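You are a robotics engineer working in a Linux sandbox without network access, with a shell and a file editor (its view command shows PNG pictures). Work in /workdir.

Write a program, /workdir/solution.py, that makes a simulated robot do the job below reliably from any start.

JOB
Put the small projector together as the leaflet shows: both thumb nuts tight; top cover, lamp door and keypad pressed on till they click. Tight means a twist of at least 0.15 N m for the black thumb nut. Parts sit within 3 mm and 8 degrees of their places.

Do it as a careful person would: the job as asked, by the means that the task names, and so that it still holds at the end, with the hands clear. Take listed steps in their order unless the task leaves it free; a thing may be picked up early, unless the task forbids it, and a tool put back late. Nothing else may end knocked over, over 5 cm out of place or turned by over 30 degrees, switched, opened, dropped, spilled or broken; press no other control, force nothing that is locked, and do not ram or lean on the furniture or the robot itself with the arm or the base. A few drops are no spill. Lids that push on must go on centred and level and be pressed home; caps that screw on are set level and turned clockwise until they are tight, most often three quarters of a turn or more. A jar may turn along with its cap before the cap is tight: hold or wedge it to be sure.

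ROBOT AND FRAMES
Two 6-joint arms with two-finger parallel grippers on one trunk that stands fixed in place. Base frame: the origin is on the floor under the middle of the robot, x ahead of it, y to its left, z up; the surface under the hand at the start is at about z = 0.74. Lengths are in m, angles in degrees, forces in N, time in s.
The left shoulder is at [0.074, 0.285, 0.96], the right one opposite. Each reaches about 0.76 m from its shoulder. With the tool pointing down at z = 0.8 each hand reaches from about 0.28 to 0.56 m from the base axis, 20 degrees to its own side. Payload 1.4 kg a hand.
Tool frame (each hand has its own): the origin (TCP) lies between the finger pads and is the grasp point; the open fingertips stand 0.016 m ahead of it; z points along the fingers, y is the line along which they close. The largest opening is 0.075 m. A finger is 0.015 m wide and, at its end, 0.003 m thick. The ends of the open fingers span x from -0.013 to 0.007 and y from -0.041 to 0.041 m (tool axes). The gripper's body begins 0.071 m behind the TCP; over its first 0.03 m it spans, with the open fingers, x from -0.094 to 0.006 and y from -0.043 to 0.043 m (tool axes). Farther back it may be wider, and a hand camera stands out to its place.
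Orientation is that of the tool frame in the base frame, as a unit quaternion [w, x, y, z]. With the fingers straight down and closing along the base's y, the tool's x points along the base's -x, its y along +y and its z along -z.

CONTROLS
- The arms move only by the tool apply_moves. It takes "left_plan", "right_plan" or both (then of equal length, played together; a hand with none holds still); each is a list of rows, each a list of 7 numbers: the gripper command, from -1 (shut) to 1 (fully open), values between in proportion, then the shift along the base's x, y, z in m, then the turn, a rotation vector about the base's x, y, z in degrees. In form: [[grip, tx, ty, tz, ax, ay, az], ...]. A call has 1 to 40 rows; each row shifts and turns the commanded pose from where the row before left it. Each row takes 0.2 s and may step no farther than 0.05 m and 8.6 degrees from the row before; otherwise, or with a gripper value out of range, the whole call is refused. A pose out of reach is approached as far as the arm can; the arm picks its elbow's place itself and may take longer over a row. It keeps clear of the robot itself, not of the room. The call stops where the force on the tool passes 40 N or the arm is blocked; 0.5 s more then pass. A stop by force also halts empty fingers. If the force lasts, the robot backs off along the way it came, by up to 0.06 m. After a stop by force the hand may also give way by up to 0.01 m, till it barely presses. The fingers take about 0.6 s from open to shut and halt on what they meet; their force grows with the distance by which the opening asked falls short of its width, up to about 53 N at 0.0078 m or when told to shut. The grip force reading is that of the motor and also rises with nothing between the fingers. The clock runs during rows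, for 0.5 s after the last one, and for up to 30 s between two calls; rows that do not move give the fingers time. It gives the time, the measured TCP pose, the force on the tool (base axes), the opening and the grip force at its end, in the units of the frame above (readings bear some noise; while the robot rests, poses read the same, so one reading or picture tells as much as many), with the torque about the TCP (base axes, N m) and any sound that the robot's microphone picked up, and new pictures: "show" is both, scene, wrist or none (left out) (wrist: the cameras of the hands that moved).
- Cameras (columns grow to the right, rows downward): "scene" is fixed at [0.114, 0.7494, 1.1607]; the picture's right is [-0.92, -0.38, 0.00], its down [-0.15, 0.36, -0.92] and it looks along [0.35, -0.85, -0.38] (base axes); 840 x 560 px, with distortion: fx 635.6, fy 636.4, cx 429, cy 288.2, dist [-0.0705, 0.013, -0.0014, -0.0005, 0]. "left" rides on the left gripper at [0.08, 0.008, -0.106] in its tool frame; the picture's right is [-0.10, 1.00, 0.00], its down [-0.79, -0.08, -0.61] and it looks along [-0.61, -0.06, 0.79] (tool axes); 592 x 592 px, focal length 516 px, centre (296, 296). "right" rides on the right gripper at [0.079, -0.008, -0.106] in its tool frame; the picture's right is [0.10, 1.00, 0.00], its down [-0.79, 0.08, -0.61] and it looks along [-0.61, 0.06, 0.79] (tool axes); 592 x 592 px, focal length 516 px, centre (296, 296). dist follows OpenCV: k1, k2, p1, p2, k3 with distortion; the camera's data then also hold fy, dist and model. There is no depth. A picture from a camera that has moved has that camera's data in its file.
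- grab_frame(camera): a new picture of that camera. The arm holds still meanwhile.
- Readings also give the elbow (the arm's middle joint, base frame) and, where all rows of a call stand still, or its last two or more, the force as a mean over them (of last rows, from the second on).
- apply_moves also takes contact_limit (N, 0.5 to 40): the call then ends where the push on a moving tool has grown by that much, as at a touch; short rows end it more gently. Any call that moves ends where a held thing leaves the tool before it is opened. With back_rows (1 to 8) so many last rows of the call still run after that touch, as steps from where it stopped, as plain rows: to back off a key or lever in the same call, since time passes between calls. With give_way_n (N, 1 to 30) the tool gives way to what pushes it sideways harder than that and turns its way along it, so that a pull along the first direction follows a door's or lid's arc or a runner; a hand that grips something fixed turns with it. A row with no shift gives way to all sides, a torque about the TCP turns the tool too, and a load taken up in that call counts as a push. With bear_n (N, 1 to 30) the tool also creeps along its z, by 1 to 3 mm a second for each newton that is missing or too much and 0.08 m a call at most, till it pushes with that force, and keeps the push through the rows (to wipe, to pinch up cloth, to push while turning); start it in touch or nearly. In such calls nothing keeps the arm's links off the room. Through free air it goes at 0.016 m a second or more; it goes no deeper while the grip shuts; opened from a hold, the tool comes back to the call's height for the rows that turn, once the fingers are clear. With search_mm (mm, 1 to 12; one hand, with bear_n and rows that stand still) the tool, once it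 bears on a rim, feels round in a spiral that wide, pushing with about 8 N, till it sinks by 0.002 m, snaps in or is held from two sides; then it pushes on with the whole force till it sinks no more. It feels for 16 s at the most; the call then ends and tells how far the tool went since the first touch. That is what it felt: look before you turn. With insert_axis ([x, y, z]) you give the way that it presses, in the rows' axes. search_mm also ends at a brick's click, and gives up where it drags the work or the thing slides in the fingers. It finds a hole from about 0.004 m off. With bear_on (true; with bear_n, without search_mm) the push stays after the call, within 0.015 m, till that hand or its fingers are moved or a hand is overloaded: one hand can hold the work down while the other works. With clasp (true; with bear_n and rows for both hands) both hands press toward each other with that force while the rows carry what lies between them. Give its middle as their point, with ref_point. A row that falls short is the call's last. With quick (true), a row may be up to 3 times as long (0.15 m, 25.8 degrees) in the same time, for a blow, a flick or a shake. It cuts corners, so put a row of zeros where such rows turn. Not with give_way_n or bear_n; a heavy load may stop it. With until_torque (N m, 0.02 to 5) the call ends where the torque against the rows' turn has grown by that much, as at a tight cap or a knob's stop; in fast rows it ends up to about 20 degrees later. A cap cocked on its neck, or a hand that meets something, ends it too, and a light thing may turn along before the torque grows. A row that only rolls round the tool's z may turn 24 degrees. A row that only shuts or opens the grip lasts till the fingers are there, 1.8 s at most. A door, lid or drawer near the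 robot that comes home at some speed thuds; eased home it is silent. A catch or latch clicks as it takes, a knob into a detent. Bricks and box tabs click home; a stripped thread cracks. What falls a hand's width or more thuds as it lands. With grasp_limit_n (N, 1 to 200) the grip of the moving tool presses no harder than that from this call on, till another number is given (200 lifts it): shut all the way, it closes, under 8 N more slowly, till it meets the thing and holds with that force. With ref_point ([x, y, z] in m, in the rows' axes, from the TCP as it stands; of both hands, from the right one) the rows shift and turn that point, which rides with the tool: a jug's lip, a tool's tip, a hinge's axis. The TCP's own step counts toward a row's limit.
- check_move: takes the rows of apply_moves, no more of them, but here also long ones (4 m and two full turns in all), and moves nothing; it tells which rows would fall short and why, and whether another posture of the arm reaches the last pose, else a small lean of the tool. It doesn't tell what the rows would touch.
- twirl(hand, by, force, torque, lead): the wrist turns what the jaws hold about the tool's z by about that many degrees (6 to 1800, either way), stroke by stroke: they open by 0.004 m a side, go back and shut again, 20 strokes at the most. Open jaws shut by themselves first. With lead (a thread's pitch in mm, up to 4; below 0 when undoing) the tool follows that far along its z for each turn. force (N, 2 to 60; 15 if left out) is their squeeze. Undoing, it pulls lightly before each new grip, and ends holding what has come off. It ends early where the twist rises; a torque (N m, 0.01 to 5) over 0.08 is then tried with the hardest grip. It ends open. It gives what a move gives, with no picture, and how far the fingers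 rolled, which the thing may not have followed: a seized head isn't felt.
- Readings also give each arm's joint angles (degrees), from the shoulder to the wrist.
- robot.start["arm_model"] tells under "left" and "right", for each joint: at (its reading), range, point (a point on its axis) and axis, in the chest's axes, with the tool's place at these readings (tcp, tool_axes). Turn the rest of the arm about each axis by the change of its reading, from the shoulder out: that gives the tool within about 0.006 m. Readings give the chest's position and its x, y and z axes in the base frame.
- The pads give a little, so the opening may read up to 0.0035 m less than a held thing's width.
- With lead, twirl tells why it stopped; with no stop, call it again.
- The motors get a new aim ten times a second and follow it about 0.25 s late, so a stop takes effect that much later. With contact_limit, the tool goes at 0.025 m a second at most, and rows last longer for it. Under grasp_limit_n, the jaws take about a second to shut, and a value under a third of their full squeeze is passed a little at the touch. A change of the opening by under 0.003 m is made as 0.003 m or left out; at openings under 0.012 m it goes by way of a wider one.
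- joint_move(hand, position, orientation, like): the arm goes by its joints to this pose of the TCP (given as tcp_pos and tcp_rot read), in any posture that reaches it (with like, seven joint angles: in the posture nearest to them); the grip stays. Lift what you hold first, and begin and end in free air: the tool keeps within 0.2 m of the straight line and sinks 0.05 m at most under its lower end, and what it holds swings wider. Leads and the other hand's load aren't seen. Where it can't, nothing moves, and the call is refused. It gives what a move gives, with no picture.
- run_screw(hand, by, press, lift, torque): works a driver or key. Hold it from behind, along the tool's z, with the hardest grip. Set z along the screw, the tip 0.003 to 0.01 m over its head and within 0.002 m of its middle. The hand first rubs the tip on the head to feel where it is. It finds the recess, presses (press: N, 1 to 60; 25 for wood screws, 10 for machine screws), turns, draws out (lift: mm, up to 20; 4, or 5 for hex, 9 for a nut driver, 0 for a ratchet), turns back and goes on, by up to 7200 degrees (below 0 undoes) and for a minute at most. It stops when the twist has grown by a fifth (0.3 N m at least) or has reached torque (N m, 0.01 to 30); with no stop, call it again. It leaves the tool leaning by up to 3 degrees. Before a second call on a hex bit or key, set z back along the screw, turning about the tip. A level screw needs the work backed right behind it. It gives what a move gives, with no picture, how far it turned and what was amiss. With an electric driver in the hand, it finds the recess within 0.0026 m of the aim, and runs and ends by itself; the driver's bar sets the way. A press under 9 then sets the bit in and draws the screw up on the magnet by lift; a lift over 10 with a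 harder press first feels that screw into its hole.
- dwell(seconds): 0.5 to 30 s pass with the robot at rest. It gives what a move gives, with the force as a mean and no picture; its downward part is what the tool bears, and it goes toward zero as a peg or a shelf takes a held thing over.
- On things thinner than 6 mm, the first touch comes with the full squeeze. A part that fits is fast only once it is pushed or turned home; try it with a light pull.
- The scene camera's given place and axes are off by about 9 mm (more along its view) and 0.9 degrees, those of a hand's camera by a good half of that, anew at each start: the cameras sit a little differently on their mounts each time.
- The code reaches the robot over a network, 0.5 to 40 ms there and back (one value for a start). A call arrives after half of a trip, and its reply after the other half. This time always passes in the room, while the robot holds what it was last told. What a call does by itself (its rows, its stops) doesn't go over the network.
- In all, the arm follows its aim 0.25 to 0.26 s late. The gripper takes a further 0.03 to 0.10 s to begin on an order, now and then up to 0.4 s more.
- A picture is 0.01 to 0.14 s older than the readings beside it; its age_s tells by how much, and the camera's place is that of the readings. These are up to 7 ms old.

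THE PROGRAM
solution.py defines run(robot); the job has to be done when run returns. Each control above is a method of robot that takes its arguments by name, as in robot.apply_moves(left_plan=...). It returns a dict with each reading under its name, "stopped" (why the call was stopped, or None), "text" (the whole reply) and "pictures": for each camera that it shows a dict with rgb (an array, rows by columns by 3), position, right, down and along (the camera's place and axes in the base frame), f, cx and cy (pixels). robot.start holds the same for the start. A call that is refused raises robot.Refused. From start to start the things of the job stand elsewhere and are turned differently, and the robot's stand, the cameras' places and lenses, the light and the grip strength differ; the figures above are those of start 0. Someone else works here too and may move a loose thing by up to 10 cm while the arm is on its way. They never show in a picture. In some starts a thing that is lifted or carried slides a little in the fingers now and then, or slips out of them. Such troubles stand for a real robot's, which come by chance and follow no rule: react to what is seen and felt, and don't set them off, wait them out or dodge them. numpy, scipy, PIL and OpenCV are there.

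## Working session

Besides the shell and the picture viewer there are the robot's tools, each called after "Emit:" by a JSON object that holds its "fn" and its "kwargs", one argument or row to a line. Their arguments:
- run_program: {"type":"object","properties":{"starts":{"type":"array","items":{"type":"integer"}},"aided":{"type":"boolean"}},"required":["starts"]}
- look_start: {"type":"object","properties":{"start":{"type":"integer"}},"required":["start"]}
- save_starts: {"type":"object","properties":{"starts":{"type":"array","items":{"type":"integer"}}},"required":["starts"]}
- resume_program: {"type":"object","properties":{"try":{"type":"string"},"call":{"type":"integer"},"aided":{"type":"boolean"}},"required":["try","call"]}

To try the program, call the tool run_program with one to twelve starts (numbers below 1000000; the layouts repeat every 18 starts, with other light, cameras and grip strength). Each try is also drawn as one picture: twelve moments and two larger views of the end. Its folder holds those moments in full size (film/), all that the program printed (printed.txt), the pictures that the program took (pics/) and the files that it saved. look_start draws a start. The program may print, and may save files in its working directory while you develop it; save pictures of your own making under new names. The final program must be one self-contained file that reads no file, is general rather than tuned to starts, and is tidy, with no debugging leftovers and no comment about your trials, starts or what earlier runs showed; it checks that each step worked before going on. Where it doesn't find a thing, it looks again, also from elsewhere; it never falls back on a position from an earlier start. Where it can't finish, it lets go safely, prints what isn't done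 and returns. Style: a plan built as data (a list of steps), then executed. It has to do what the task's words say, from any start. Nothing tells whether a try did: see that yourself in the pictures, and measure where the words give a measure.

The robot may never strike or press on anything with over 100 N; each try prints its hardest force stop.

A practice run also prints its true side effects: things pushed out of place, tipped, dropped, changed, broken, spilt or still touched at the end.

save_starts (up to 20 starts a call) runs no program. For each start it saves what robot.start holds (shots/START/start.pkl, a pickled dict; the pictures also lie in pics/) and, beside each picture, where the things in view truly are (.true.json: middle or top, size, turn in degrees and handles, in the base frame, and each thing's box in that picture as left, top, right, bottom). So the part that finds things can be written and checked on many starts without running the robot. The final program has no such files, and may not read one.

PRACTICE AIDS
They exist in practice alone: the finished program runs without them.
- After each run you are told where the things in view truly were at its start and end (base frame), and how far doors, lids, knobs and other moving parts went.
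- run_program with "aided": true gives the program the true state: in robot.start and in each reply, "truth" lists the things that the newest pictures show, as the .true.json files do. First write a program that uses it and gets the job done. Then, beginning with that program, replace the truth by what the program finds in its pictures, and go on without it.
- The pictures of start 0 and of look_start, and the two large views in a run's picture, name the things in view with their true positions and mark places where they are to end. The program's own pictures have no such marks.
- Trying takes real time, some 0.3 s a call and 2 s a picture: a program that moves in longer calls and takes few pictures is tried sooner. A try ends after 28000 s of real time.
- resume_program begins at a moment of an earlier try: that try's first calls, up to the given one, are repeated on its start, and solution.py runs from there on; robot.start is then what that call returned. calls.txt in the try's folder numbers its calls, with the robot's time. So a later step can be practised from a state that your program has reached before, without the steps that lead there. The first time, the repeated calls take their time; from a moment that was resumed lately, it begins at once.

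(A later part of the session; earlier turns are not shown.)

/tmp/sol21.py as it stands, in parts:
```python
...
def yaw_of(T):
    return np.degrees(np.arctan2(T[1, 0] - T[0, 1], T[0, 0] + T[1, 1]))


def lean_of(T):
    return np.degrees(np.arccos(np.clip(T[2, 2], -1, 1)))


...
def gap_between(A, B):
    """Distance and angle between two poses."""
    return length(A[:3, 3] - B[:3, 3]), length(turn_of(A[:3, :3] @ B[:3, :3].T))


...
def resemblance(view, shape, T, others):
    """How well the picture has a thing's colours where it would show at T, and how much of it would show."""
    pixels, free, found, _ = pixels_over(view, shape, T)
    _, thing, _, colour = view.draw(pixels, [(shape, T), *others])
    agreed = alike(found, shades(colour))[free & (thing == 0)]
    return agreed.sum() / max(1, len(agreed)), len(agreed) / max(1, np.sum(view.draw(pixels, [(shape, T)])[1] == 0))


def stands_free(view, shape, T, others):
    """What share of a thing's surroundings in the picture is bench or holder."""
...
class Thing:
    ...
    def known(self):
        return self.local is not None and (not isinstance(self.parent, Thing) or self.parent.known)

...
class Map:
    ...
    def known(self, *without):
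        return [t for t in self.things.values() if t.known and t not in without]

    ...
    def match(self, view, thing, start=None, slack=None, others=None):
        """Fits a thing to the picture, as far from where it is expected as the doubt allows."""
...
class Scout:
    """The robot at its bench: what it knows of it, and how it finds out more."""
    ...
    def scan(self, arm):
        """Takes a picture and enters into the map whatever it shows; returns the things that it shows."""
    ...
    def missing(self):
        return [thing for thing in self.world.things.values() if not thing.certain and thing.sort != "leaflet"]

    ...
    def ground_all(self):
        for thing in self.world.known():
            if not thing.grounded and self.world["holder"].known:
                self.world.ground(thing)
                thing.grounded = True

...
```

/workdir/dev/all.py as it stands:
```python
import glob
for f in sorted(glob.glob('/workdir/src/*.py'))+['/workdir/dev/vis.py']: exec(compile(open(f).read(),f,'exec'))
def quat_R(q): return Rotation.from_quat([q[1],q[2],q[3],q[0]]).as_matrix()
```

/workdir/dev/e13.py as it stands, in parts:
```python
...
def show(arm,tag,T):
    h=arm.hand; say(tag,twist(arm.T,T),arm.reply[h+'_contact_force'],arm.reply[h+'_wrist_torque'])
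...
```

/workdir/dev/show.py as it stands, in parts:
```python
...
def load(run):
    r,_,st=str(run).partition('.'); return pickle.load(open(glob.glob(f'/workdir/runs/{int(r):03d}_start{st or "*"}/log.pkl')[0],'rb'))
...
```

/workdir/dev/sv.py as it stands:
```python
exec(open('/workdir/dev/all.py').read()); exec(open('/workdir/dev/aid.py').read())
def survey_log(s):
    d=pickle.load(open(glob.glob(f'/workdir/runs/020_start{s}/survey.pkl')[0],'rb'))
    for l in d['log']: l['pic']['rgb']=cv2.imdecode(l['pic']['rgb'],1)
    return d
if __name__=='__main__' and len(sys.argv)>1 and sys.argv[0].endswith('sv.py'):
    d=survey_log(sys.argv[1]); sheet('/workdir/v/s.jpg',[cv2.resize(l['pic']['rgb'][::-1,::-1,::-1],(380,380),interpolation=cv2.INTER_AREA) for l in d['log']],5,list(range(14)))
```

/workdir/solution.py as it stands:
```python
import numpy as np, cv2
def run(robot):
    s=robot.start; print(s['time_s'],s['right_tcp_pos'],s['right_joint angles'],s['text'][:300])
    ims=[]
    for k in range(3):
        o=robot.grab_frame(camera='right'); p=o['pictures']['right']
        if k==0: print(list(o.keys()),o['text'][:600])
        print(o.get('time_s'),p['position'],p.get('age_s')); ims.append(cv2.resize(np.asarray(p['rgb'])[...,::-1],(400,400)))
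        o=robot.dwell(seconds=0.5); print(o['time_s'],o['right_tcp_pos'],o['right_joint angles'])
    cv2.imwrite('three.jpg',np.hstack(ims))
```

View /workdir/v/s.jpg

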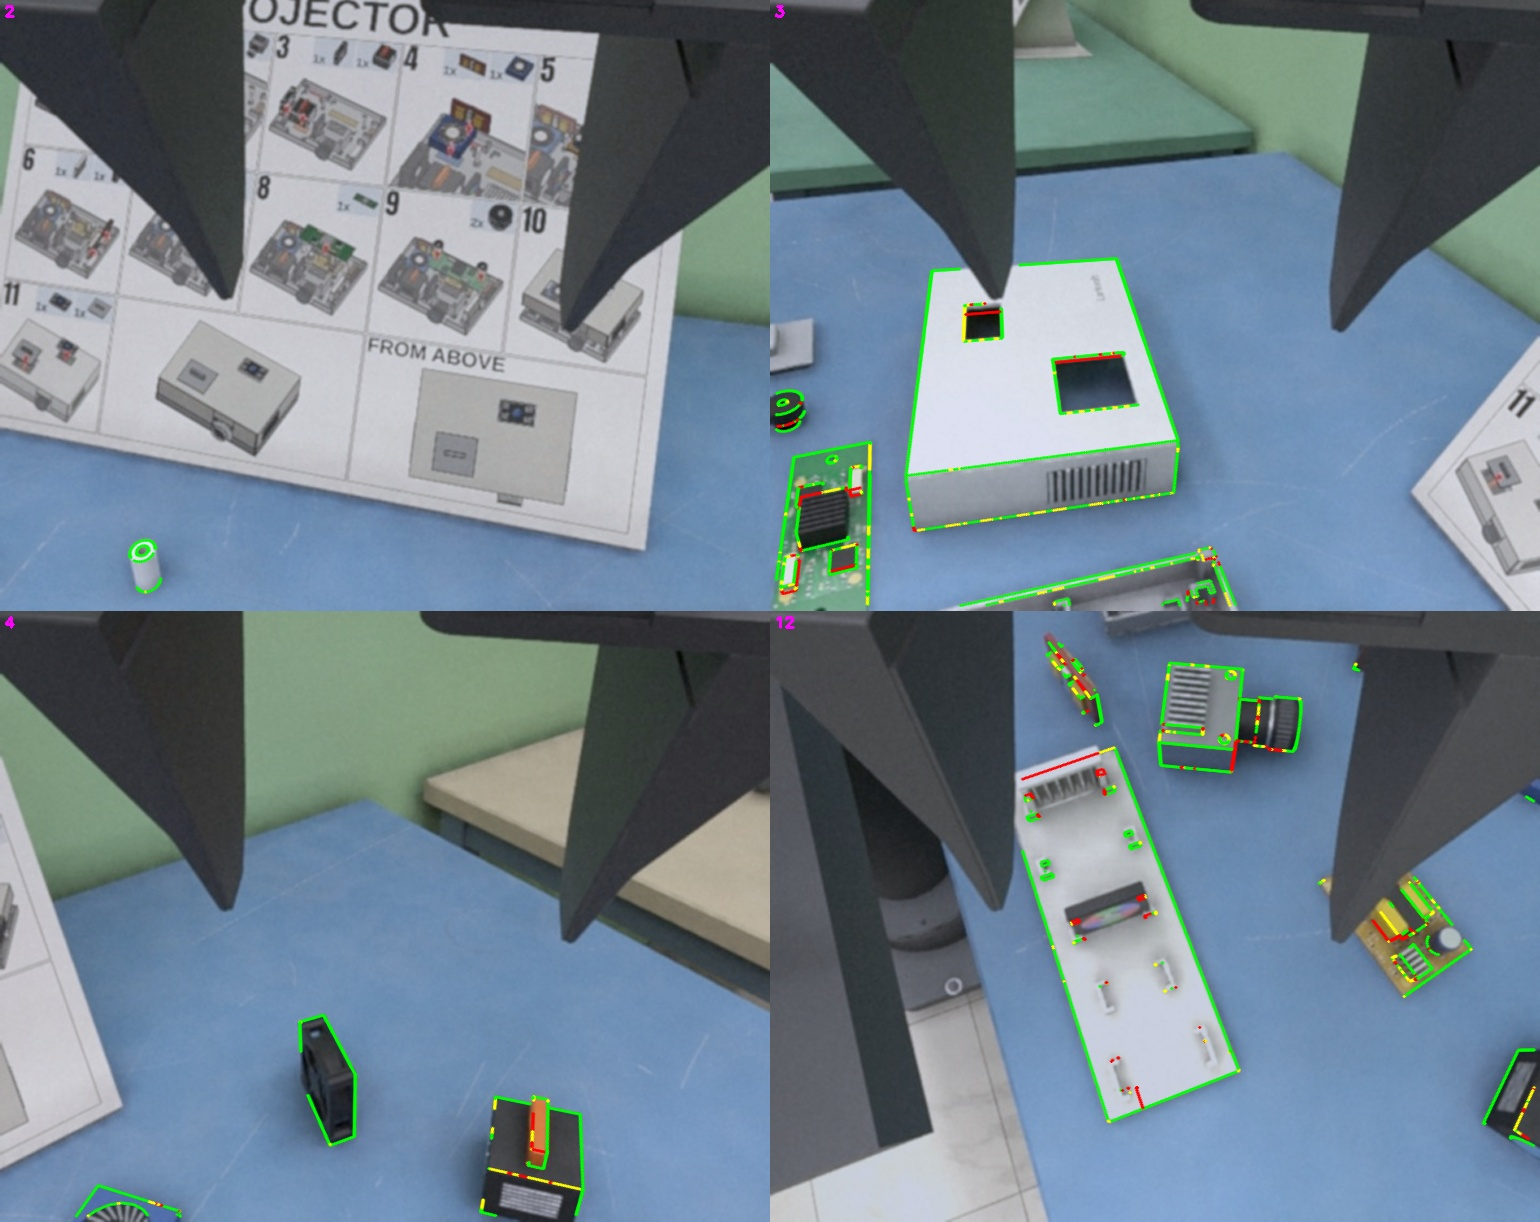

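```bash
cd /workdir; cat dev/det3.py; cat dev/det5.py; cat dev/lay.py dev/dry.py
```

```text
# replay of logged surveys through Scout.scan
exec(open('/workdir/dev/sv.py').read().split("if __name__=='__main__' and")[0])
V='-v' in sys.argv
def replay(s):
    d=survey_log(s)
    class R:
        start=pickle.load(open(f'/workdir/shots/{s}/start.pkl','rb'))
        def grab_frame(camera): return dict(pictures={camera:R.l['pic']})
    j=Scout(R); views=[]; t0=time.time(); truth={}; j.all=[]
    for i,l in enumerate(d['log']):
        a=j.arms[l['hand']]; R.l=l; a.opening=l['opening']; a.read=l['read']
        for t in l['truth'] or []: truth[(t['name'],tuple(t['centre']))]=t
        if i<2: a.go=lambda *x:None; a.find_fingers(); continue
        t1=time.time(); c=j.scan(a); views.append(j.view.without_colours()); j.all.append((j.view,c))
        if V: print(i,l['hand'],'%.1fs'%(time.time()-t1),' '.join(f'{t.name}:{t.merit:.2f}' for t in c))
    j.ground_all(); j.chart(views); j.truth=true_poses(list(truth.values())); j.cpu=time.time()-t0
    return j
def judge(s,j):
    w=j.world; pairs=[]
    for t in w.known():
        c=[T for n,T in j.truth.items() if n.split()[0]==t.sort]
        if c: pairs.append((t,min(c,key=lambda T:gap_between(T,t.T)[0])))
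    good=[(t,T) for t,T in pairs if gap_between(T,t.T)[0]<.05 and lean_of(t.T)<45]
    A=np.array([t.T[:2,3] for t,T in good]);B=np.array([T[:2,3] for t,T in good]); a,b=A-A.mean(0),B-B.mean(0)
    ang=np.degrees(np.arctan2((a[:,0]*b[:,1]-a[:,1]*b[:,0]).sum(),(a*b).sum())); M=flat(*B.mean(0),0,ang)@flat(*-A.mean(0),0)
    out=[]
    for t,T in pairs:
        e=twist(M@t.T,T); y=wrap(e[5],360/t.kind.symmetry) if t.kind.symmetry<ROUND else 0
        if length(e[:2])>2.5 or abs(e[2])>1.2 or abs(y)>2.5 or lean_of(t.T)>1.5: out.append(f'{t.name} {e[:3].round(0)} y{y:.0f} lean{lean_of(t.T):.0f}')
    print(s,'cpu %.0f'%j.cpu,'missing',[t.name for t in j.missing()],'shift',((B-A).mean(0)*1000).round(0),round(ang,1),'facing',[round(float(w[n].facing),2) for n in TWO_FACED],'| '+'; '.join(out))
def chart(j):
    b=j.bench; im=np.dstack([(b.room()>0)*150,(b.votes[0]>0)*60,b.top*60]).astype(np.uint8)
    for t in j.world.known():
        x,y=b.cells(carry(t.T,t.shape.corners)); cv2.polylines(im,[cv2.convexHull(np.c_[y,x].astype(np.int32))],True,(255,255,255))
    return im[::-1,::-1].copy()
if sys.argv[0].endswith('det3.py'):
    ims=[]
    for s in [a for a in sys.argv[1:] if a[0]!='-']:
        j=replay(s); judge(s,j); ims.append(chart(j)); cv2.imwrite(f'/workdir/v/chart{s}.png',ims[-1])
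# shows the logged views of a survey with what was found in them
exec(open('/workdir/dev/det3.py').read().split("if sys.argv[0]")[0])
s=sys.argv[1]; j=replay(s); ims=[]
for i in map(int,sys.argv[2:]):
    v,c=j.all[i-2]; v.camera=v.eye.camera(v.read)
    ims.append(overlay(v,[(t.shape,t.T) for t in c if t.known],zoom=1))
sheet('/workdir/v/s.jpg',ims,3,sys.argv[2:])
exec(open('dev/all.py').read()); exec(open('dev/aid.py').read())
import json
def layout(s):
    tr={}
    for c in ('scene','left','right'):
        for t in json.load(open(f'shots/{s}/pics/000_{c}.true.json'))['things']: tr[(t['name'],tuple(t['centre']))]=t
    return list(tr.values())
if __name__=='__main__':
    ims=[]
    for s in range(18):
        k=330; im=np.full((int(.72*k),int(1.4*k),3),255,np.uint8)
        px=lambda p:(int((0.7-p[1])*k),int((0.86-p[0])*k))
        for side in(1,-1):
            for r,c in((.49,(0,160,0)),(.57,(0,200,200)),(.675,(0,0,255))): cv2.circle(im,px((.06,.3*side)),int(r*k),c,1,cv2.LINE_AA)
        for n,T in true_poses(layout(s)).items():
            sh=KINDS[n.split()[0]].shape
            hull=cv2.convexHull(np.array([px(p) for p in carry(T,sh.corners)]))
            cv2.fillConvexPoly(im,hull,{'case':(120,120,120),'cover':(220,200,200),'holder':(200,220,200)}.get(n,(200,100,0))) if n!='holder' else cv2.polylines(im,[hull],True,(0,0,0))
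            cv2.putText(im,n[:2],px(T[:3,3]),0,.35,(0,0,0))
        cv2.rectangle(im,(0,0),im.shape[1::-1],(0,0,0)); ims.append(im)
    sheet('v/lay.png',ims,4,list(range(18)))
# planner only: all layouts, perfect execution
exec(open('dev/lay.py').read().split("if __name__")[0])
class FA:
    def __init__(s,h,w): s.hand=h; s.side=SIDES[h]; s.eye=w.eyes[h]
class FJ: pass
def make(s):
    j=FJ(); m=pose([.08,0,-.106],np.array([[0,1,0],[-.79,0,-.61],[-.61,0,.79]]).T); m=pose(m[:3,3],turn(turn_of(m)))
    j.world=w=Map({h:m for h in SIDES}); j.arms={h:FA(h,w) for h in SIDES}; j.bench=Bench()
    tr=layout(s); P=true_poses(tr)
    for t in tr:
        if t['name']=='exhaust fan' and t['tilt']>45: P['fan']=flat(*t['centre'],t['yaw'])@pose((0,0,0),rx(90))@flat(0,0,-.025)
    for n,T in P.items(): w.put(w[n],T,np.ones(6))
    near=min(P['holder'][0,3]-.075,min(carry(T,w[n].shape.corners)[:,0].min() for n,T in P.items())-.01); g=j.bench.points
    j.bench.bare[(g[...,0]>near)&(g[...,0]<near+.42)&(np.abs(g[...,1])<.7)]=1
    for n,y in(('keypad',0.1),('door',0.35)):
        room=j.bench.room([(t.shape,t.T) for t in w.known()]); d=np.hypot(g[...,0]-near-.05,g[...,1]-y)+9*(room<.05); p=g[np.unravel_index(d.argmin(),d.shape)]
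        w.put(w[n],flat(*p,BENCH,37*s),np.ones(6))
    return j
def move(j,t,goals,final,reserved=()):
    out=''
    for hop in range(4):
        r=Route(j,t,goals,final,reserved); arm,g,start,c=r.first_grip()
        if arm is None: return out+' FAIL'
        T,isgoal,c2=r.destination(arm,g); out+=f' {arm.hand[0]}{tilt_of(start@g.G):.0f}' + (f'({c:.1f})' if hop==0 else '')
        j.world.put(t,T,np.ones(6))
        if isgoal or reserved: return out
    return out+' LOOP'
for s in map(int,sys.argv[1:]):
    t0=time.time(); j=make(s); w=j.world; case=w['case']; T=best_case_place(j)
    print('==',s,'case',case.T[:2,3],round(yaw_of(case.T)),'->',T[:2,3],round(yaw_of(T)),'%.1fs'%(time.time()-t0)); out=[]
    if gap_between(T,case.T)[0]>1e-6:
        for t in w.known(case):
            if in_the_way(t,T): out.append('*'+t.name+move(j,t,copies(t.sort,T@SEATS[t.name].in_case),lambda a,P:seat_cost(a,t.sort,P),seated_scene(T,t.name)))
        out.append('case'+move(j,case,T[None],bench_cost))
    for n,seat in SEATS.items():
        t=w[n]; out.append(n+move(j,t,copies(t.sort,case.T@seat.in_case),lambda a,P:seat_cost(a,t.sort,P))); w.put(t,case.T@seat.in_case,np.ones(6),case); t.fitted=True
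    print('  ',' | '.join(out),'%.1fs'%(time.time()-t0),flush=True)
```

```bash
cd /workdir; cat > dev/rep.py <<'E'
# replay of logged scans (log.pkl) through Scout.scan:  rep.py RUN.START [first last] -v
exec(open('/workdir/dev/show.py').read().split("if __name__")[0])
def scout_for(run):
    L=load(run); s=int(run.split('.')[1]); import os
    class R:
        start=pickle.load(open(f'/workdir/shots/{s if os.path.exists(f"/workdir/shots/{s}") else s%18}/start.pkl','rb'))
        def grab_frame(camera):
            l=R.l; C=l['read']@j.world.eyes[camera].mount
            return dict(pictures={camera:dict(rgb=cv2.imdecode(l['jpg'],1),f=l['f'],cx=l['centre'][0]+.5,cy=l['centre'][1]+.5,position=C[:3,3],right=C[:3,0],down=C[:3,1],along=C[:3,2])})
    j=Scout(R); j.R=R
    for l in L[::-1]: j.world.eyes[l['hand']].fingers=inv(l['cam'])@l['tool']
    return j,L
def feed(j,l):
    a=j.arms[l['hand']]; j.R.l=l; a.opening=l['opening']; a.read=l['read']; return a
def scans_of(run):
    import re; r,s=run.split('.'); t=open(glob.glob(f'/workdir/runs/{int(r):03d}_start{s}/trace.txt')[0]).read().split('CHART')[0]
    return [int(x) for x in re.findall(r'scan#(\d+)',t)]
if sys.argv[0].endswith('rep.py'):
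    for run in [a for a in sys.argv[1:] if a[0]!='-']:
        j,L=scout_for(run); t0=time.time(); n=None; S=scans_of(run)
        for i in S:
            c=j.scan(feed(j,L[i]))
            if '-v' in sys.argv: print(i,' '.join(f'{t.name}:{t.merit:.1f}' for t in c),'|',[t.name for t in j.missing()][:4])
            if n is None and not j.missing(): n=i
        j.ground_all(); last=L[min(len(L)-1,S[-1]+1)]['things']
        print(run,'views',len(S),'complete at',n,'%.0fs'%(time.time()-t0),[t.name for t in j.missing()],[(t.name,(t.T[:3,3]*1000).round().astype(int).tolist(),round(lean_of(t.T))) for t in j.world.known() if t.name in last and t.sort not in('nut','spacer') and gap_between(t.T,last[t.name])[0]>.006 or lean_of(t.T)>3])
E
cat > /tmp/a.py <<'E'
exec(open('/workdir/dev/rep.py').read())
j,L=scout_for('21.0')
for i in range(12): j.scan(feed(j,L[i]))
f=Scout.try_out
def g(self,kind,T,others):
    t=f(self,kind,T,others)
    if kind in('wheel','filter'):
        sc=[(o.shape,o.T) for o in others]; fit=self.world.match(self.view,t,t.T,others=sc)
        print(kind,len(others),(T[:3,3]*1000).round(),'->',(t.T[:3,3]*1000).round(),round(lean_of(t.T)),round(yaw_of(t.T)),'%.2f/%d'%(fit.share,fit.count),np.round(resemblance(self.view,t.shape,t.T,sc),2),round(stands_free(self.view,t.shape,t.T,sc),2),round(t.merit,2))
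    return t
Scout.try_out=g
j.scan(feed(j,L[12])); print(j.world['holder'].T[:3,3],yaw_of(j.world['holder'].T))
E
python /tmp/a.py
```

```text
filter 3 [ 234. -386.  740.] -> [ 233. -389.  740.] 0 -92 0.75/100 [0.67 1.  ] 0.91 1.25
filter 3 [ 292. -409.  740.] -> [ 292. -410.  740.] 0 89 0.67/136 [0.72 1.  ] 0.98 0.0
filter 3 [ 252. -456.  740.] -> [ 252. -457.  740.] 0 -1 0.80/94 [0.71 1.  ] 0.98 1.42
filter 3 [ 273. -457.  740.] -> [ 271. -458.  740.] 0 -1 0.82/93 [0.72 1.  ] 0.98 1.47
filter 3 [ 177. -402.  745.] -> [ 176. -396.  747.] 90 -92 0.35/439 [0.58 1.  ] 0.5 0.0
filter 3 [ 264. -275.  745.] -> [ 260. -275.  745.] 90 89 0.28/489 [0.49 1.  ] 0.92 0.0
filter 3 [ 162. -422.  745.] -> [ 152. -418.  745.] 90 -180 0.28/371 [0.53 1.  ] 0.51 0.0
filter 3 [ 149. -414.  745.] -> [ 158. -412.  745.] 89 179 0.28/376 [0.52 1.  ] 0.54 0.0
wheel 3 [ 158. -341.  740.] -> [ 161. -333.  740.] 1 176 0.22/292 [0.31 1.  ] 0.2 0.0
wheel 3 [ 131. -358.  740.] -> [ 130. -348.  740.] 3 -56 0.17/254 [0.44 1.  ] 0.09 0.0
wheel 3 [ 138. -326.  740.] -> [ 139. -319.  740.] 6 -44 0.34/105 [0.58 1.  ] 0.0 0.0
wheel 3 [ 124. -410.  740.] -> [ 126. -412.  741.] 5 -92 0.48/361 [0.37 1.  ] 0.54 0.0
filter 4 [ 272. -458.  740.] -> [ 271. -457.  749.] 0 -1 0.86/91 [0.73 1.  ] 1.0 1.54
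filter 5 [ 252. -457.  739.] -> [ 253. -457.  748.] 0 -1 0.89/39 [0.71 0.38] 1.0 0.0
filter 5 [ 233. -389.  739.] -> [ 234. -390.  748.] 0 -92 0.76/100 [0.67 1.  ] 1.0 1.29
[ 0.26 -0.36  0.74] -1.0428136042678076
```

```bash
cd /workdir && wc -l src/*.py dev/*.py && cat mk.sh mkr.sh && cat src/g_arm.py
```

```text
   147 src/a_geom.py
    99 src/b_solids.py
   185 src/c_parts.py
   251 src/d_fit.py
   162 src/e_find.py
   285 src/e_map.py
   149 src/f_room.py
   221 src/g_arm.py
   308 src/h_plan.py
   177 src/i_scout.py
   354 src/j_job.py
    66 src/k_run.py
    20 dev/aid.py
    51 dev/aided.py
     3 dev/all.py
    41 dev/base.py
    12 dev/cr.py
    24 dev/det1.py
    10 dev/det2.py
    39 dev/det3.py
    16 dev/det4.py
     7 dev/det5.py
    37 dev/dry.py
    11 dev/e1.py
    35 dev/e10.py
    48 dev/e11.py
    58 dev/e12.py
    34 dev/e13.py
    22 dev/e14.py
    47 dev/e2.py
    34 dev/e3.py
    23 dev/e4.py
    35 dev/e5.py
    41 dev/e6.py
    59 dev/e7.py
     7 dev/e8.py
    18 dev/e9.py
    17 dev/err1.py
    30 dev/err2.py
     9 dev/lag.py
    21 dev/lay.py
    31 dev/mcase.py
    34 dev/mcase2.py
    32 dev/mfinger.py
    86 dev/mparts.py
    16 dev/mv0.py
    38 dev/mv1.py
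    32 dev/ref.py
    26 dev/rep.py
    16 dev/show.py
     7 dev/sv.py
    14 dev/t_mount.py
   111 dev/trace.py
    57 dev/vis.py
  3713 total
#!/bin/sh
cd /workdir; cat src/*.py "$@" > solution.py; python -c "import ast;ast.parse(open('solution.py').read())"
#!/bin/sh
# mkr.sh run state files... : build with an embedded state; prints the call to resume from
cd /workdir; R=$(ls -d runs/$(printf %03d $1)_*); S=$R/state$2.pkl; shift; shift
python - $S $R <<'P'
import sys,base64,zlib,pickle
b=open(sys.argv[1],'rb').read(); t=pickle.loads(b)['t']
open('/tmp/blob.py','w').write(f"\nimport base64,zlib\nBLOB=zlib.decompress(base64.b64decode({base64.b64encode(zlib.compress(b))!r}))\n")
L=[l.split() for l in open(sys.argv[2]+'/calls.txt')]; print(sys.argv[2],'t',t,[l for l in L if abs(float(l[1])-t)<0.7])
P
./mk.sh /tmp/blob.py "$@"


# ---------------------------------------------------------------- the arms

LONGEST, HEADROOM = 0.513, 0.018
SLACK = np.array([0.7, 0.7, 0.7, 0.7, 0.8, 0.9])
STIFFNESS = np.radians([80, 80, 80, 10, 10, 10])
PUSHES = (8, 14, 19, 24, 29, 33, 36)


class Trouble(Exception):
    """A step did not go as it should."""


class Impossible(Exception):
    """The work cannot go on."""


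class Lost(Trouble):
    """A thing is not where it was taken to be."""

    def __init__(self, thing):
        super().__init__(f"the {thing.kind.title} is not where it was")
        self.thing = thing


def tool_turn(yaw, tilt=0.0):
    """The tool pointing down, its camera behind it, and tilted ahead in the direction of yaw."""
    return rz(yaw) @ ry(-tilt) @ DOWN


def camera_pose(picture):
    axes = np.array([picture[name] for name in ("right", "down", "along")]).T
    return pose(picture["position"], Rotation.from_matrix(axes).as_matrix())


def tool_pose(reply, hand):
    w, x, y, z = reply[hand + "_tcp_rot"]
    return pose(reply[hand + "_tcp_pos"], Rotation.from_quat([x, y, z, w]).as_matrix())


class Arm:
    """Moves one hand to true poses, and takes its pictures."""

    def __init__(self, robot, hand, world):
        self.robot, self.hand, self.side, self.world = robot, hand, SIDES[hand], world
        self.eye, self.gain, self.held, self.hold, self.heard = world.eyes[hand], None, None, None, ""
        self.take_in(robot.start)
        self.aim, self.bias, self.grip = self.read, np.zeros(6), FULL_OPENING

    def take_in(self, reply):
        self.reply, self.read = reply, tool_pose(reply, self.hand)
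        self.opening = reply[self.hand + "_opening"]
        self.force, self.torque = (reply[self.hand + name][2] for name in ("_contact_force", "_wrist_torque"))
        self.heard += str(reply.get("heard") or "")
        self.eye.set_reading(self.read)

    @property
    def T(self):
        return self.eye.T

    def play(self, path, pace=1.0, **options):
        """Runs through poses as the arm reads them, and openings of the jaws; tells why it stopped early, if it did."""
        rows = []
        for item in path:
            if np.ndim(item) == 0:
                self.grip, item = item, self.aim
            shift, turning = item[:3, 3] - self.aim[:3, 3], turn_of(item[:3, :3] @ self.aim[:3, :3].T)
            n = int(np.ceil(max(1, length(shift) / 0.049 / pace, length(turning) / 8.5 / pace)))
            grip = float(np.clip(2 * self.grip / FULL_OPENING - 1, -1, 1))
            rows += [[grip, *(shift / n).tolist(), *(turning / n).tolist()]] * n
            self.aim = item
        if pace > 1:
            options["quick"] = True
        for first in range(0, len(rows), 40):
            self.take_in(self.robot.apply_moves(**{self.hand + "_plan": rows[first:first + 40]}, **options))
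            why = self.reply["stopped"] or next((text for key, text in self.reply.items() if "out of reach" in key), None)
            if why:
                self.resync()
                return why
        return None

    def move(self, path, **options):
        why = self.play(path, **options)
        if why:
            raise Trouble(why)

    def resync(self):
        self.aim, self.bias = self.read, np.zeros(6)

    def retrim(self):
        """In free air: renews the trim of the aim wherever it is off by more than friction explains."""
        lag = twist(self.aim, self.read)
        self.bias = np.where(np.abs(lag - self.bias) > (5, 5, 5, 1.5, 1.5, 1.5), lag, self.bias)

    def aim_for(self, T, push=0.0):
        """What to command so that the soft joints hold the tool at T while it pushes straight down."""
        aim = twisted(self.eye.reading_for(T), self.bias)
        q = joints_of(self.side, aim)
        here = tool_of(self.side, q)
        levers = np.array([(tool_of(self.side, q + step) - here)[2, 3] for step in np.eye(6) * 0.1]) / np.radians(0.1)
        return tool_of(self.side, q - push * levers / STIFFNESS) @ inv(here) @ aim

    def go(self, T, **options):
        """Straight to a true pose."""
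        self.move([self.aim_for(T)], **options)

    def set_grip(self, opening, **options):
        self.move([opening], **options)

    def path_between(self, A, B, level, step):
        """Poses from above A to above B at a height of the tool's centre, the joints turning evenly."""
        ends = [raised(E, max(0.0, level - E[2, 3])) for E in (A, B)]
        first, last = (posture_of(self.side, E) for E in ends)
        n = int(np.ceil(max(1, np.abs(first - last)[[0, 3, 4, 5]].max() / 160 / step, gap_between(*ends)[0] / step)))
        path = []
        for t in np.linspace(0, 1, n + 1):
            posture = first + (last - first) * t
            posture[2] += max(0.0, level - pose_of(self.side, posture)[2, 3])
            posture[1] = min(posture[1], np.sqrt(LONGEST ** 2 - posture[2] ** 2))
            path.append(pose_of(self.side, posture))
        return path

    def outline(self, opening=None):
        """Points on the hand and on what it holds, in the tool's frame."""
        points = gripper_points(max(self.opening, self.grip) if opening is None else opening)[::4]
        if self.held is None:
            return points
        return np.vstack([points, carry(self.held.local, box_points(self.held.shape))])

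    def relief(self, *without):
        return Relief([(t.shape, t.T) for t in self.world.known(*without) if not t.rides_with(self.eye)])

    def above(self, T, opening=None, spare=0.006):
        """The pose T, raised until the hand and its load are above all that is near."""
        return raised(T, max(0.0, self.relief().rise(carry(T, self.outline(opening))) + spare))

    def safe_level(self, T):
        """The lowest height of the tool's centre at which it passes over everything on its way to T."""
        relief, points, level = self.relief(), self.outline(), min(self.T[2, 3], T[2, 3])
        for P in self.path_between(self.T, T, level, 0.012):
            level = max(level, P[2, 3] + relief.rise(carry(P, points)) + HEADROOM)
        return level

    def travel(self, T, level=0.0):
        """To a true pose, over all that is known and no lower than level."""
        level = max(level, self.safe_level(T))
        self.retrim()
        goal = self.aim_for(T)
        level += max(goal[2, 3] - T[2, 3], self.aim[2, 3] - self.T[2, 3])
        path = self.path_between(self.aim, goal, level, 0.04)
        if path[0][2, 3] > self.aim[2, 3] + 0.005:
            path.insert(0, path[0])
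        if path[-1][2, 3] > goal[2, 3] + 0.015:
            path += [path[-1], raised(goal, 0.01)]
        self.move(path + [goal])

    def miss(self, T):
        return twist(self.eye.reading_for(T), self.read)

    def descend(self, T, pace=0.2):
        """Straight down to a pose, making up for what friction holds back."""
        self.go(T, pace=pace)
        lag = self.miss(T)[2]
        if lag < -1.2:
            self.bias[2] += max(lag, -5.0)
            self.go(T, pace=pace)

    def settle(self, T, tolerance, tries=6):
        """Comes down to a pose, every joint from the same side each time, and trims the aim until it is met."""
        for _ in range(tries):
            goal = self.aim_for(T)
            q = joints_of(self.side, goal)
            up = joints_of(self.side, raised(goal, 0.002)) - q
            away = up + np.where(up < -0.02, -1, 1) * SLACK
            run_in = [tool_of(self.side, q + away * share) @ inv(tool_of(self.side, q)) @ goal for share in (1, 1, 0.6, 0.25)]
            self.move(run_in + [goal])
            miss = self.miss(T)
            if length(miss[:2]) < tolerance and abs(miss[2]) < 1.5 + tolerance and length(miss[3:]) < 0.2 + 0.6 * tolerance:
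                return
            self.bias += miss * (1.0 if length(miss[:3]) > 1.5 else 0.7)

    def push(self, T):
        """Bears down at a pose, harder and harder, till a catch is heard; tells whether one was."""
        for force in PUSHES:
            if "snap" in self.heard or self.play([self.aim_for(T, force)], pace=0.3):
                break
        self.play([self.aim_for(T)], pace=0.4)
        return "snap" in self.heard

    def look(self):
        picture = self.robot.grab_frame(camera=self.hand)["pictures"][self.hand]
        view = View(picture, np.eye(4), gain=self.gain)
        self.gain = view.gain
        view.eye, view.read = self.eye, camera_pose(picture) @ inv(self.eye.mount)
        view.mask = gripper_shape(self.opening, 0.8)
        self.world.attend(view)
        return view

    def find_fingers(self):
        """Learns where the open fingers are before the camera, from another side if need be; returns the view."""
        best = Fit(None)
        for yaw in (0, -30, 30):
            if yaw:
                self.go(self.T @ flat(0, 0, 0, yaw))
            view = self.look()
            shape, due = gripper_shape(self.opening), view.camera @ inv(self.eye.mount)
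            view.fingers = []
            for nearer in (-0.008, 0, 0.008):
                fit = fit_pose(view, shape, shifted(due, view.camera[:3, 2] * nearer), belief(6, 0.4), (), 45, due)
                fit = fit_pose(view, shape, fit.T, belief(6, 0.4), (), 10, due)
                fit.T = inv(view.camera) @ fit.T
                best = max(best, fit, key=lambda fit: fit.share)
            if best.share > 0.65:
                break
        if best.share < 0.3:
            raise Impossible(f"the {self.hand} camera does not show the fingers")
        self.eye.fingers = best.T
        self.eye.set_reading(self.read)
        self.world.aim(view)
        return view
```

```bash
cd /workdir && cat src/i_scout.py
```

```text
# ---------------------------------------------------------------- looking

NUDGED = np.array([5, 5, 0, 0, 0, 6])
IN_HAND = np.array([0.6, 0.3, 0.6, 0.4, 0.8, 0.4])
SLID = np.array([5, 0.5, 5, 2, 9, 2])


def overlap(*pair):
    """Whether two things would take up the same room."""
    small, large = sorted(pair, key=lambda thing: length(thing.kind.size))
    points = carry(inv(large.T) @ small.T, small.kind.middle + (box_points(small.shape, 0.01) - small.kind.middle) * 0.7)
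    inside = np.all((points > large.shape.low - (0, 0, 0.02)) & (points < large.shape.high), 1)
    return inside.any() and (large.sort != "holder" or small.sort in LARGE)


def first_guess(kind):
    """Spreads of the pose of a thing that has just been found; a small one may stand on the holder."""
    return (40, 40, 0.2, 0.2, 0.2, 12) if kind in LARGE else (40, 40, 5, 3.5, 3.5, 12)


class Scout:
    """The robot at its bench: what it knows of it, and how it finds out more."""

    def __init__(self, robot):
        start = robot.start
        self.world = Map({hand: inv(tool_pose(start, hand)) @ camera_pose(start["pictures"][hand]) for hand in SIDES})
        self.arms = {hand: Arm(robot, hand, self.world) for hand in SIDES}
        self.bench = Bench(scene_view(start["pictures"]["scene"]))
        self.robot, self.working, self.lookouts = robot, None, {}

    def park(self, arm):
        arm.travel(pose((0.3, 0.55 * arm.side, 0.96), tool_turn(40 * arm.side)), 0.93)

    def use(self, arm):
        """Gives the room over the bench to one arm."""
        if self.working not in (None, arm):
            self.park(self.working)
        self.working = arm

    def in_sight(self, arm):
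        return sorted(self.world.in_sight(self.view), key=lambda thing: (thing is not arm.held, -length(thing.kind.size)))

    def see(self, arm, *wanted):
        """Takes a picture and learns from all that it shows; tells whether the wanted things are in it."""
        self.view, self.fits = view, fits = arm.look(), {}
        for thing in self.in_sight(arm):
            if thing is arm.held:
                self.world.loosen(thing, IN_HAND)
            fits[thing] = self.world.observe(view, thing)
            if not fits[thing].good and (thing in wanted or thing is arm.held):
                fits[thing] = self.world.observe(view, thing, SLID if thing is arm.held else NUDGED)
        return all(thing in fits and fits[thing].good for thing in wanted)

    def confirm(self, arm, confirmed):
        """Adds to a set the things that the last picture shows just where they are taken to be."""
        world, view = self.world, self.view
        for thing in self.in_sight(arm):
            if thing not in confirmed and world.reach(view, thing, world.doubt(view, thing)[1]) < 24:
                fit = world.match(view, thing)
                if fit.count >= 30 and fit.surprise < 35 and fit.share >= (0.72 if thing.merit else 0.5):
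                    world.learn(view, thing, fit)
                    confirmed.add(thing)

    def try_out(self, kind, T, others):
        """Fits a supposed thing to the last picture; returns it with its merit, which is zero for a poor fit."""
        thing = self.world.trial(kind, self.world.resting(kind, T), first_guess(kind))
        scene = [(other.shape, other.T) for other in others]
        fit = self.world.match(self.view, thing, T, others=scene)
        if fit.count >= 40 and fit.share > 0.68 and fit.surprise < 25:
            agreed, shown = resemblance(self.view, thing.shape, fit.T, scene)
            free = stands_free(self.view, thing.shape, fit.T, [(t.shape, t.T) for t in others if t.sort != "holder"])
            merit = fit.share * agreed * fit.count ** 0.2 * min(1.0, free / 0.75)
            thing.merit = merit * (merit > 1.05 and shown > (0.35 if kind in LARGE else 0.6))
        thing.local = fit.T
        return thing

    def adopt(self, found, confirmed):
        """Enters a thing that was found into the map: as one that is known already, or in place of weaker claims."""
        world, view = self.world, self.view
        standing = [t for t in world.things.values() if t.parent is None and t.sort != "leaflet"]
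        twins = [t for t in standing if t.sort == found.sort and t not in confirmed]
        turns = (found.T, found.T @ HALF_TURN) if found.sort in TWO_FACED else copies(found.sort, found.T)
        for thing in (t for t in twins if t.known):
            fit = world.match(view, thing, min(turns, key=lambda T: gap_between(T, thing.T)[1]))
            if fit.surprise < 35 and fit.share > 0.6:
                break
        else:
            rivals = [t for t in standing if t.known and overlap(found, t)]
            thing = min(twins, key=lambda t: (t not in rivals, t.merit), default=None)
            if thing is None or any(t.merit >= found.merit or t in confirmed for t in rivals + [thing]):
                return
            for other in rivals + [thing]:
                other.forget()
            world.put(thing, world.resting(found.sort, found.T), first_guess(found.sort))
            thing.grounded = found.sort in LARGE
            fit = world.match(view, thing, found.T)
        world.learn(view, thing, fit)
        thing.merit = max(thing.merit, found.merit)
        confirmed.add(thing)

    def scan(self, arm):
        """Takes a picture and enters into the map whatever it shows; returns the things that it shows."""
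        world, confirmed = self.world, set()
        self.view = view = arm.look()
        self.confirm(arm, confirmed)
        riding = [t for t in world.known() if t.parent is not None]
        hidden = view.hidden | view.cover([(t.shape, t.T) for t in [*confirmed, *riding] if t.sort != "holder"], 2)
        pixels = np.indices(view.size[::-1])[::-1].reshape(2, -1).T
        on_bench = self.bench.possible[self.bench.cells(view.on_level(pixels, BENCH + 0.02))] > 0
        finder, before = Finder(view, hidden, on_bench.reshape(hidden.shape)), view.camera
        kinds = {t.sort for t in world.things.values() if t not in confirmed and t.parent is None} - {"leaflet"}
        found = [self.try_out(kind, T, confirmed) for kind in sorted(kinds)
                 for stance in range(len(stances(kind))) for _, T in finder.sightings(kind, stance)]
        for thing in sorted((thing for thing in found if thing.merit), key=lambda thing: -thing.merit):
            thing = self.try_out(thing.sort, view.camera @ inv(before) @ thing.T, confirmed)
            if thing.merit:
                self.adopt(thing, confirmed)
        self.confirm(arm, confirmed)
        return confirmed

    def missing(self):
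        return [thing for thing in self.world.things.values() if not thing.certain and thing.sort != "leaflet"]

    def search(self, interest, done):
        """Looks wherever there is most of interest, till the gain that is left says it is done; returns the views."""
        bench, views = self.bench, []
        interest = (interest * bench.possible)[bench.COARSE].ravel()
        costs = {arm: spots.costs.copy() for arm, spots in self.lookouts.items() if arm.held is None or arm.held.sort not in LARGE}
        for _ in range(32):
            puzzling = [thing for thing in self.missing() if thing.known]
            options = [(*self.lookouts[arm].best(arm.T, interest, puzzling, costs[arm]), arm) for arm in costs]
            index, gain, arm = max(options, key=lambda option: option[1] * (1.0 if option[2] is self.working else 0.45))
            if done(gain):
                break
            self.use(arm)
            arm.travel(self.lookouts[arm].poses[index], 0.92)
            costs[arm][index] += 10
            shown = [(thing.shape, thing.T) for thing in self.scan(arm) if thing.certain and thing.sort != "holder"]
            odd = bench.as_shown(self.view, self.view.hidden | (self.view.bare > 0.5) | self.view.cover(shown, 10))[0]
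            odd = cv2.dilate(cv2.morphologyEx(odd, cv2.MORPH_OPEN, disc(1)), disc(5))[bench.COARSE].ravel()
            interest = interest * (1 - np.where(odd, 0.6, 0.95) * self.lookouts[arm].shown_from(arm.T))
            views.append(self.view.without_colours())
        self.ground_all()
        return views

    def ground_all(self):
        for thing in self.world.known():
            if not thing.grounded and self.world["holder"].known:
                self.world.ground(thing)
                thing.grounded = True

    def chart(self, views):
        """Notes where these views show the bare bench, and where the leaflet stands."""
        scene = [(thing.shape, thing.T) for thing in self.world.known()]
        for view in views:
            view.camera = view.eye.camera(view.read)
            self.bench.note(view, scene)
        self.bench.votes += self.bench.covered(scene)
        self.world.put(self.world["leaflet"], self.bench.leaflet_pose(scene), np.zeros(6))

    def survey(self):
        """Gets to know the hands, the bench and all that is on it."""
        for arm in self.arms.values():
            self.park(arm)
        for arm in self.arms.values():
            self.lookouts[arm] = Lookouts(arm, arm.find_fingers(), self.bench.places)
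        self.chart(self.search(self.bench.promise, lambda gain: gain < 12 and not self.missing()))
        return True

    def find(self, thing):
        """Looks for a thing, first about where it was last seen and then all over the bench."""
        near = np.zeros(self.bench.SIZE) if thing.last is None else np.sum((self.bench.points - thing.last[:2]) ** 2, -1)
        self.search(np.exp(-near / 0.09 ** 2) + 0.02, lambda gain: thing.certain)
        if not thing.known:
            raise Impossible(f"the {thing.kind.title} is nowhere to be seen")
```

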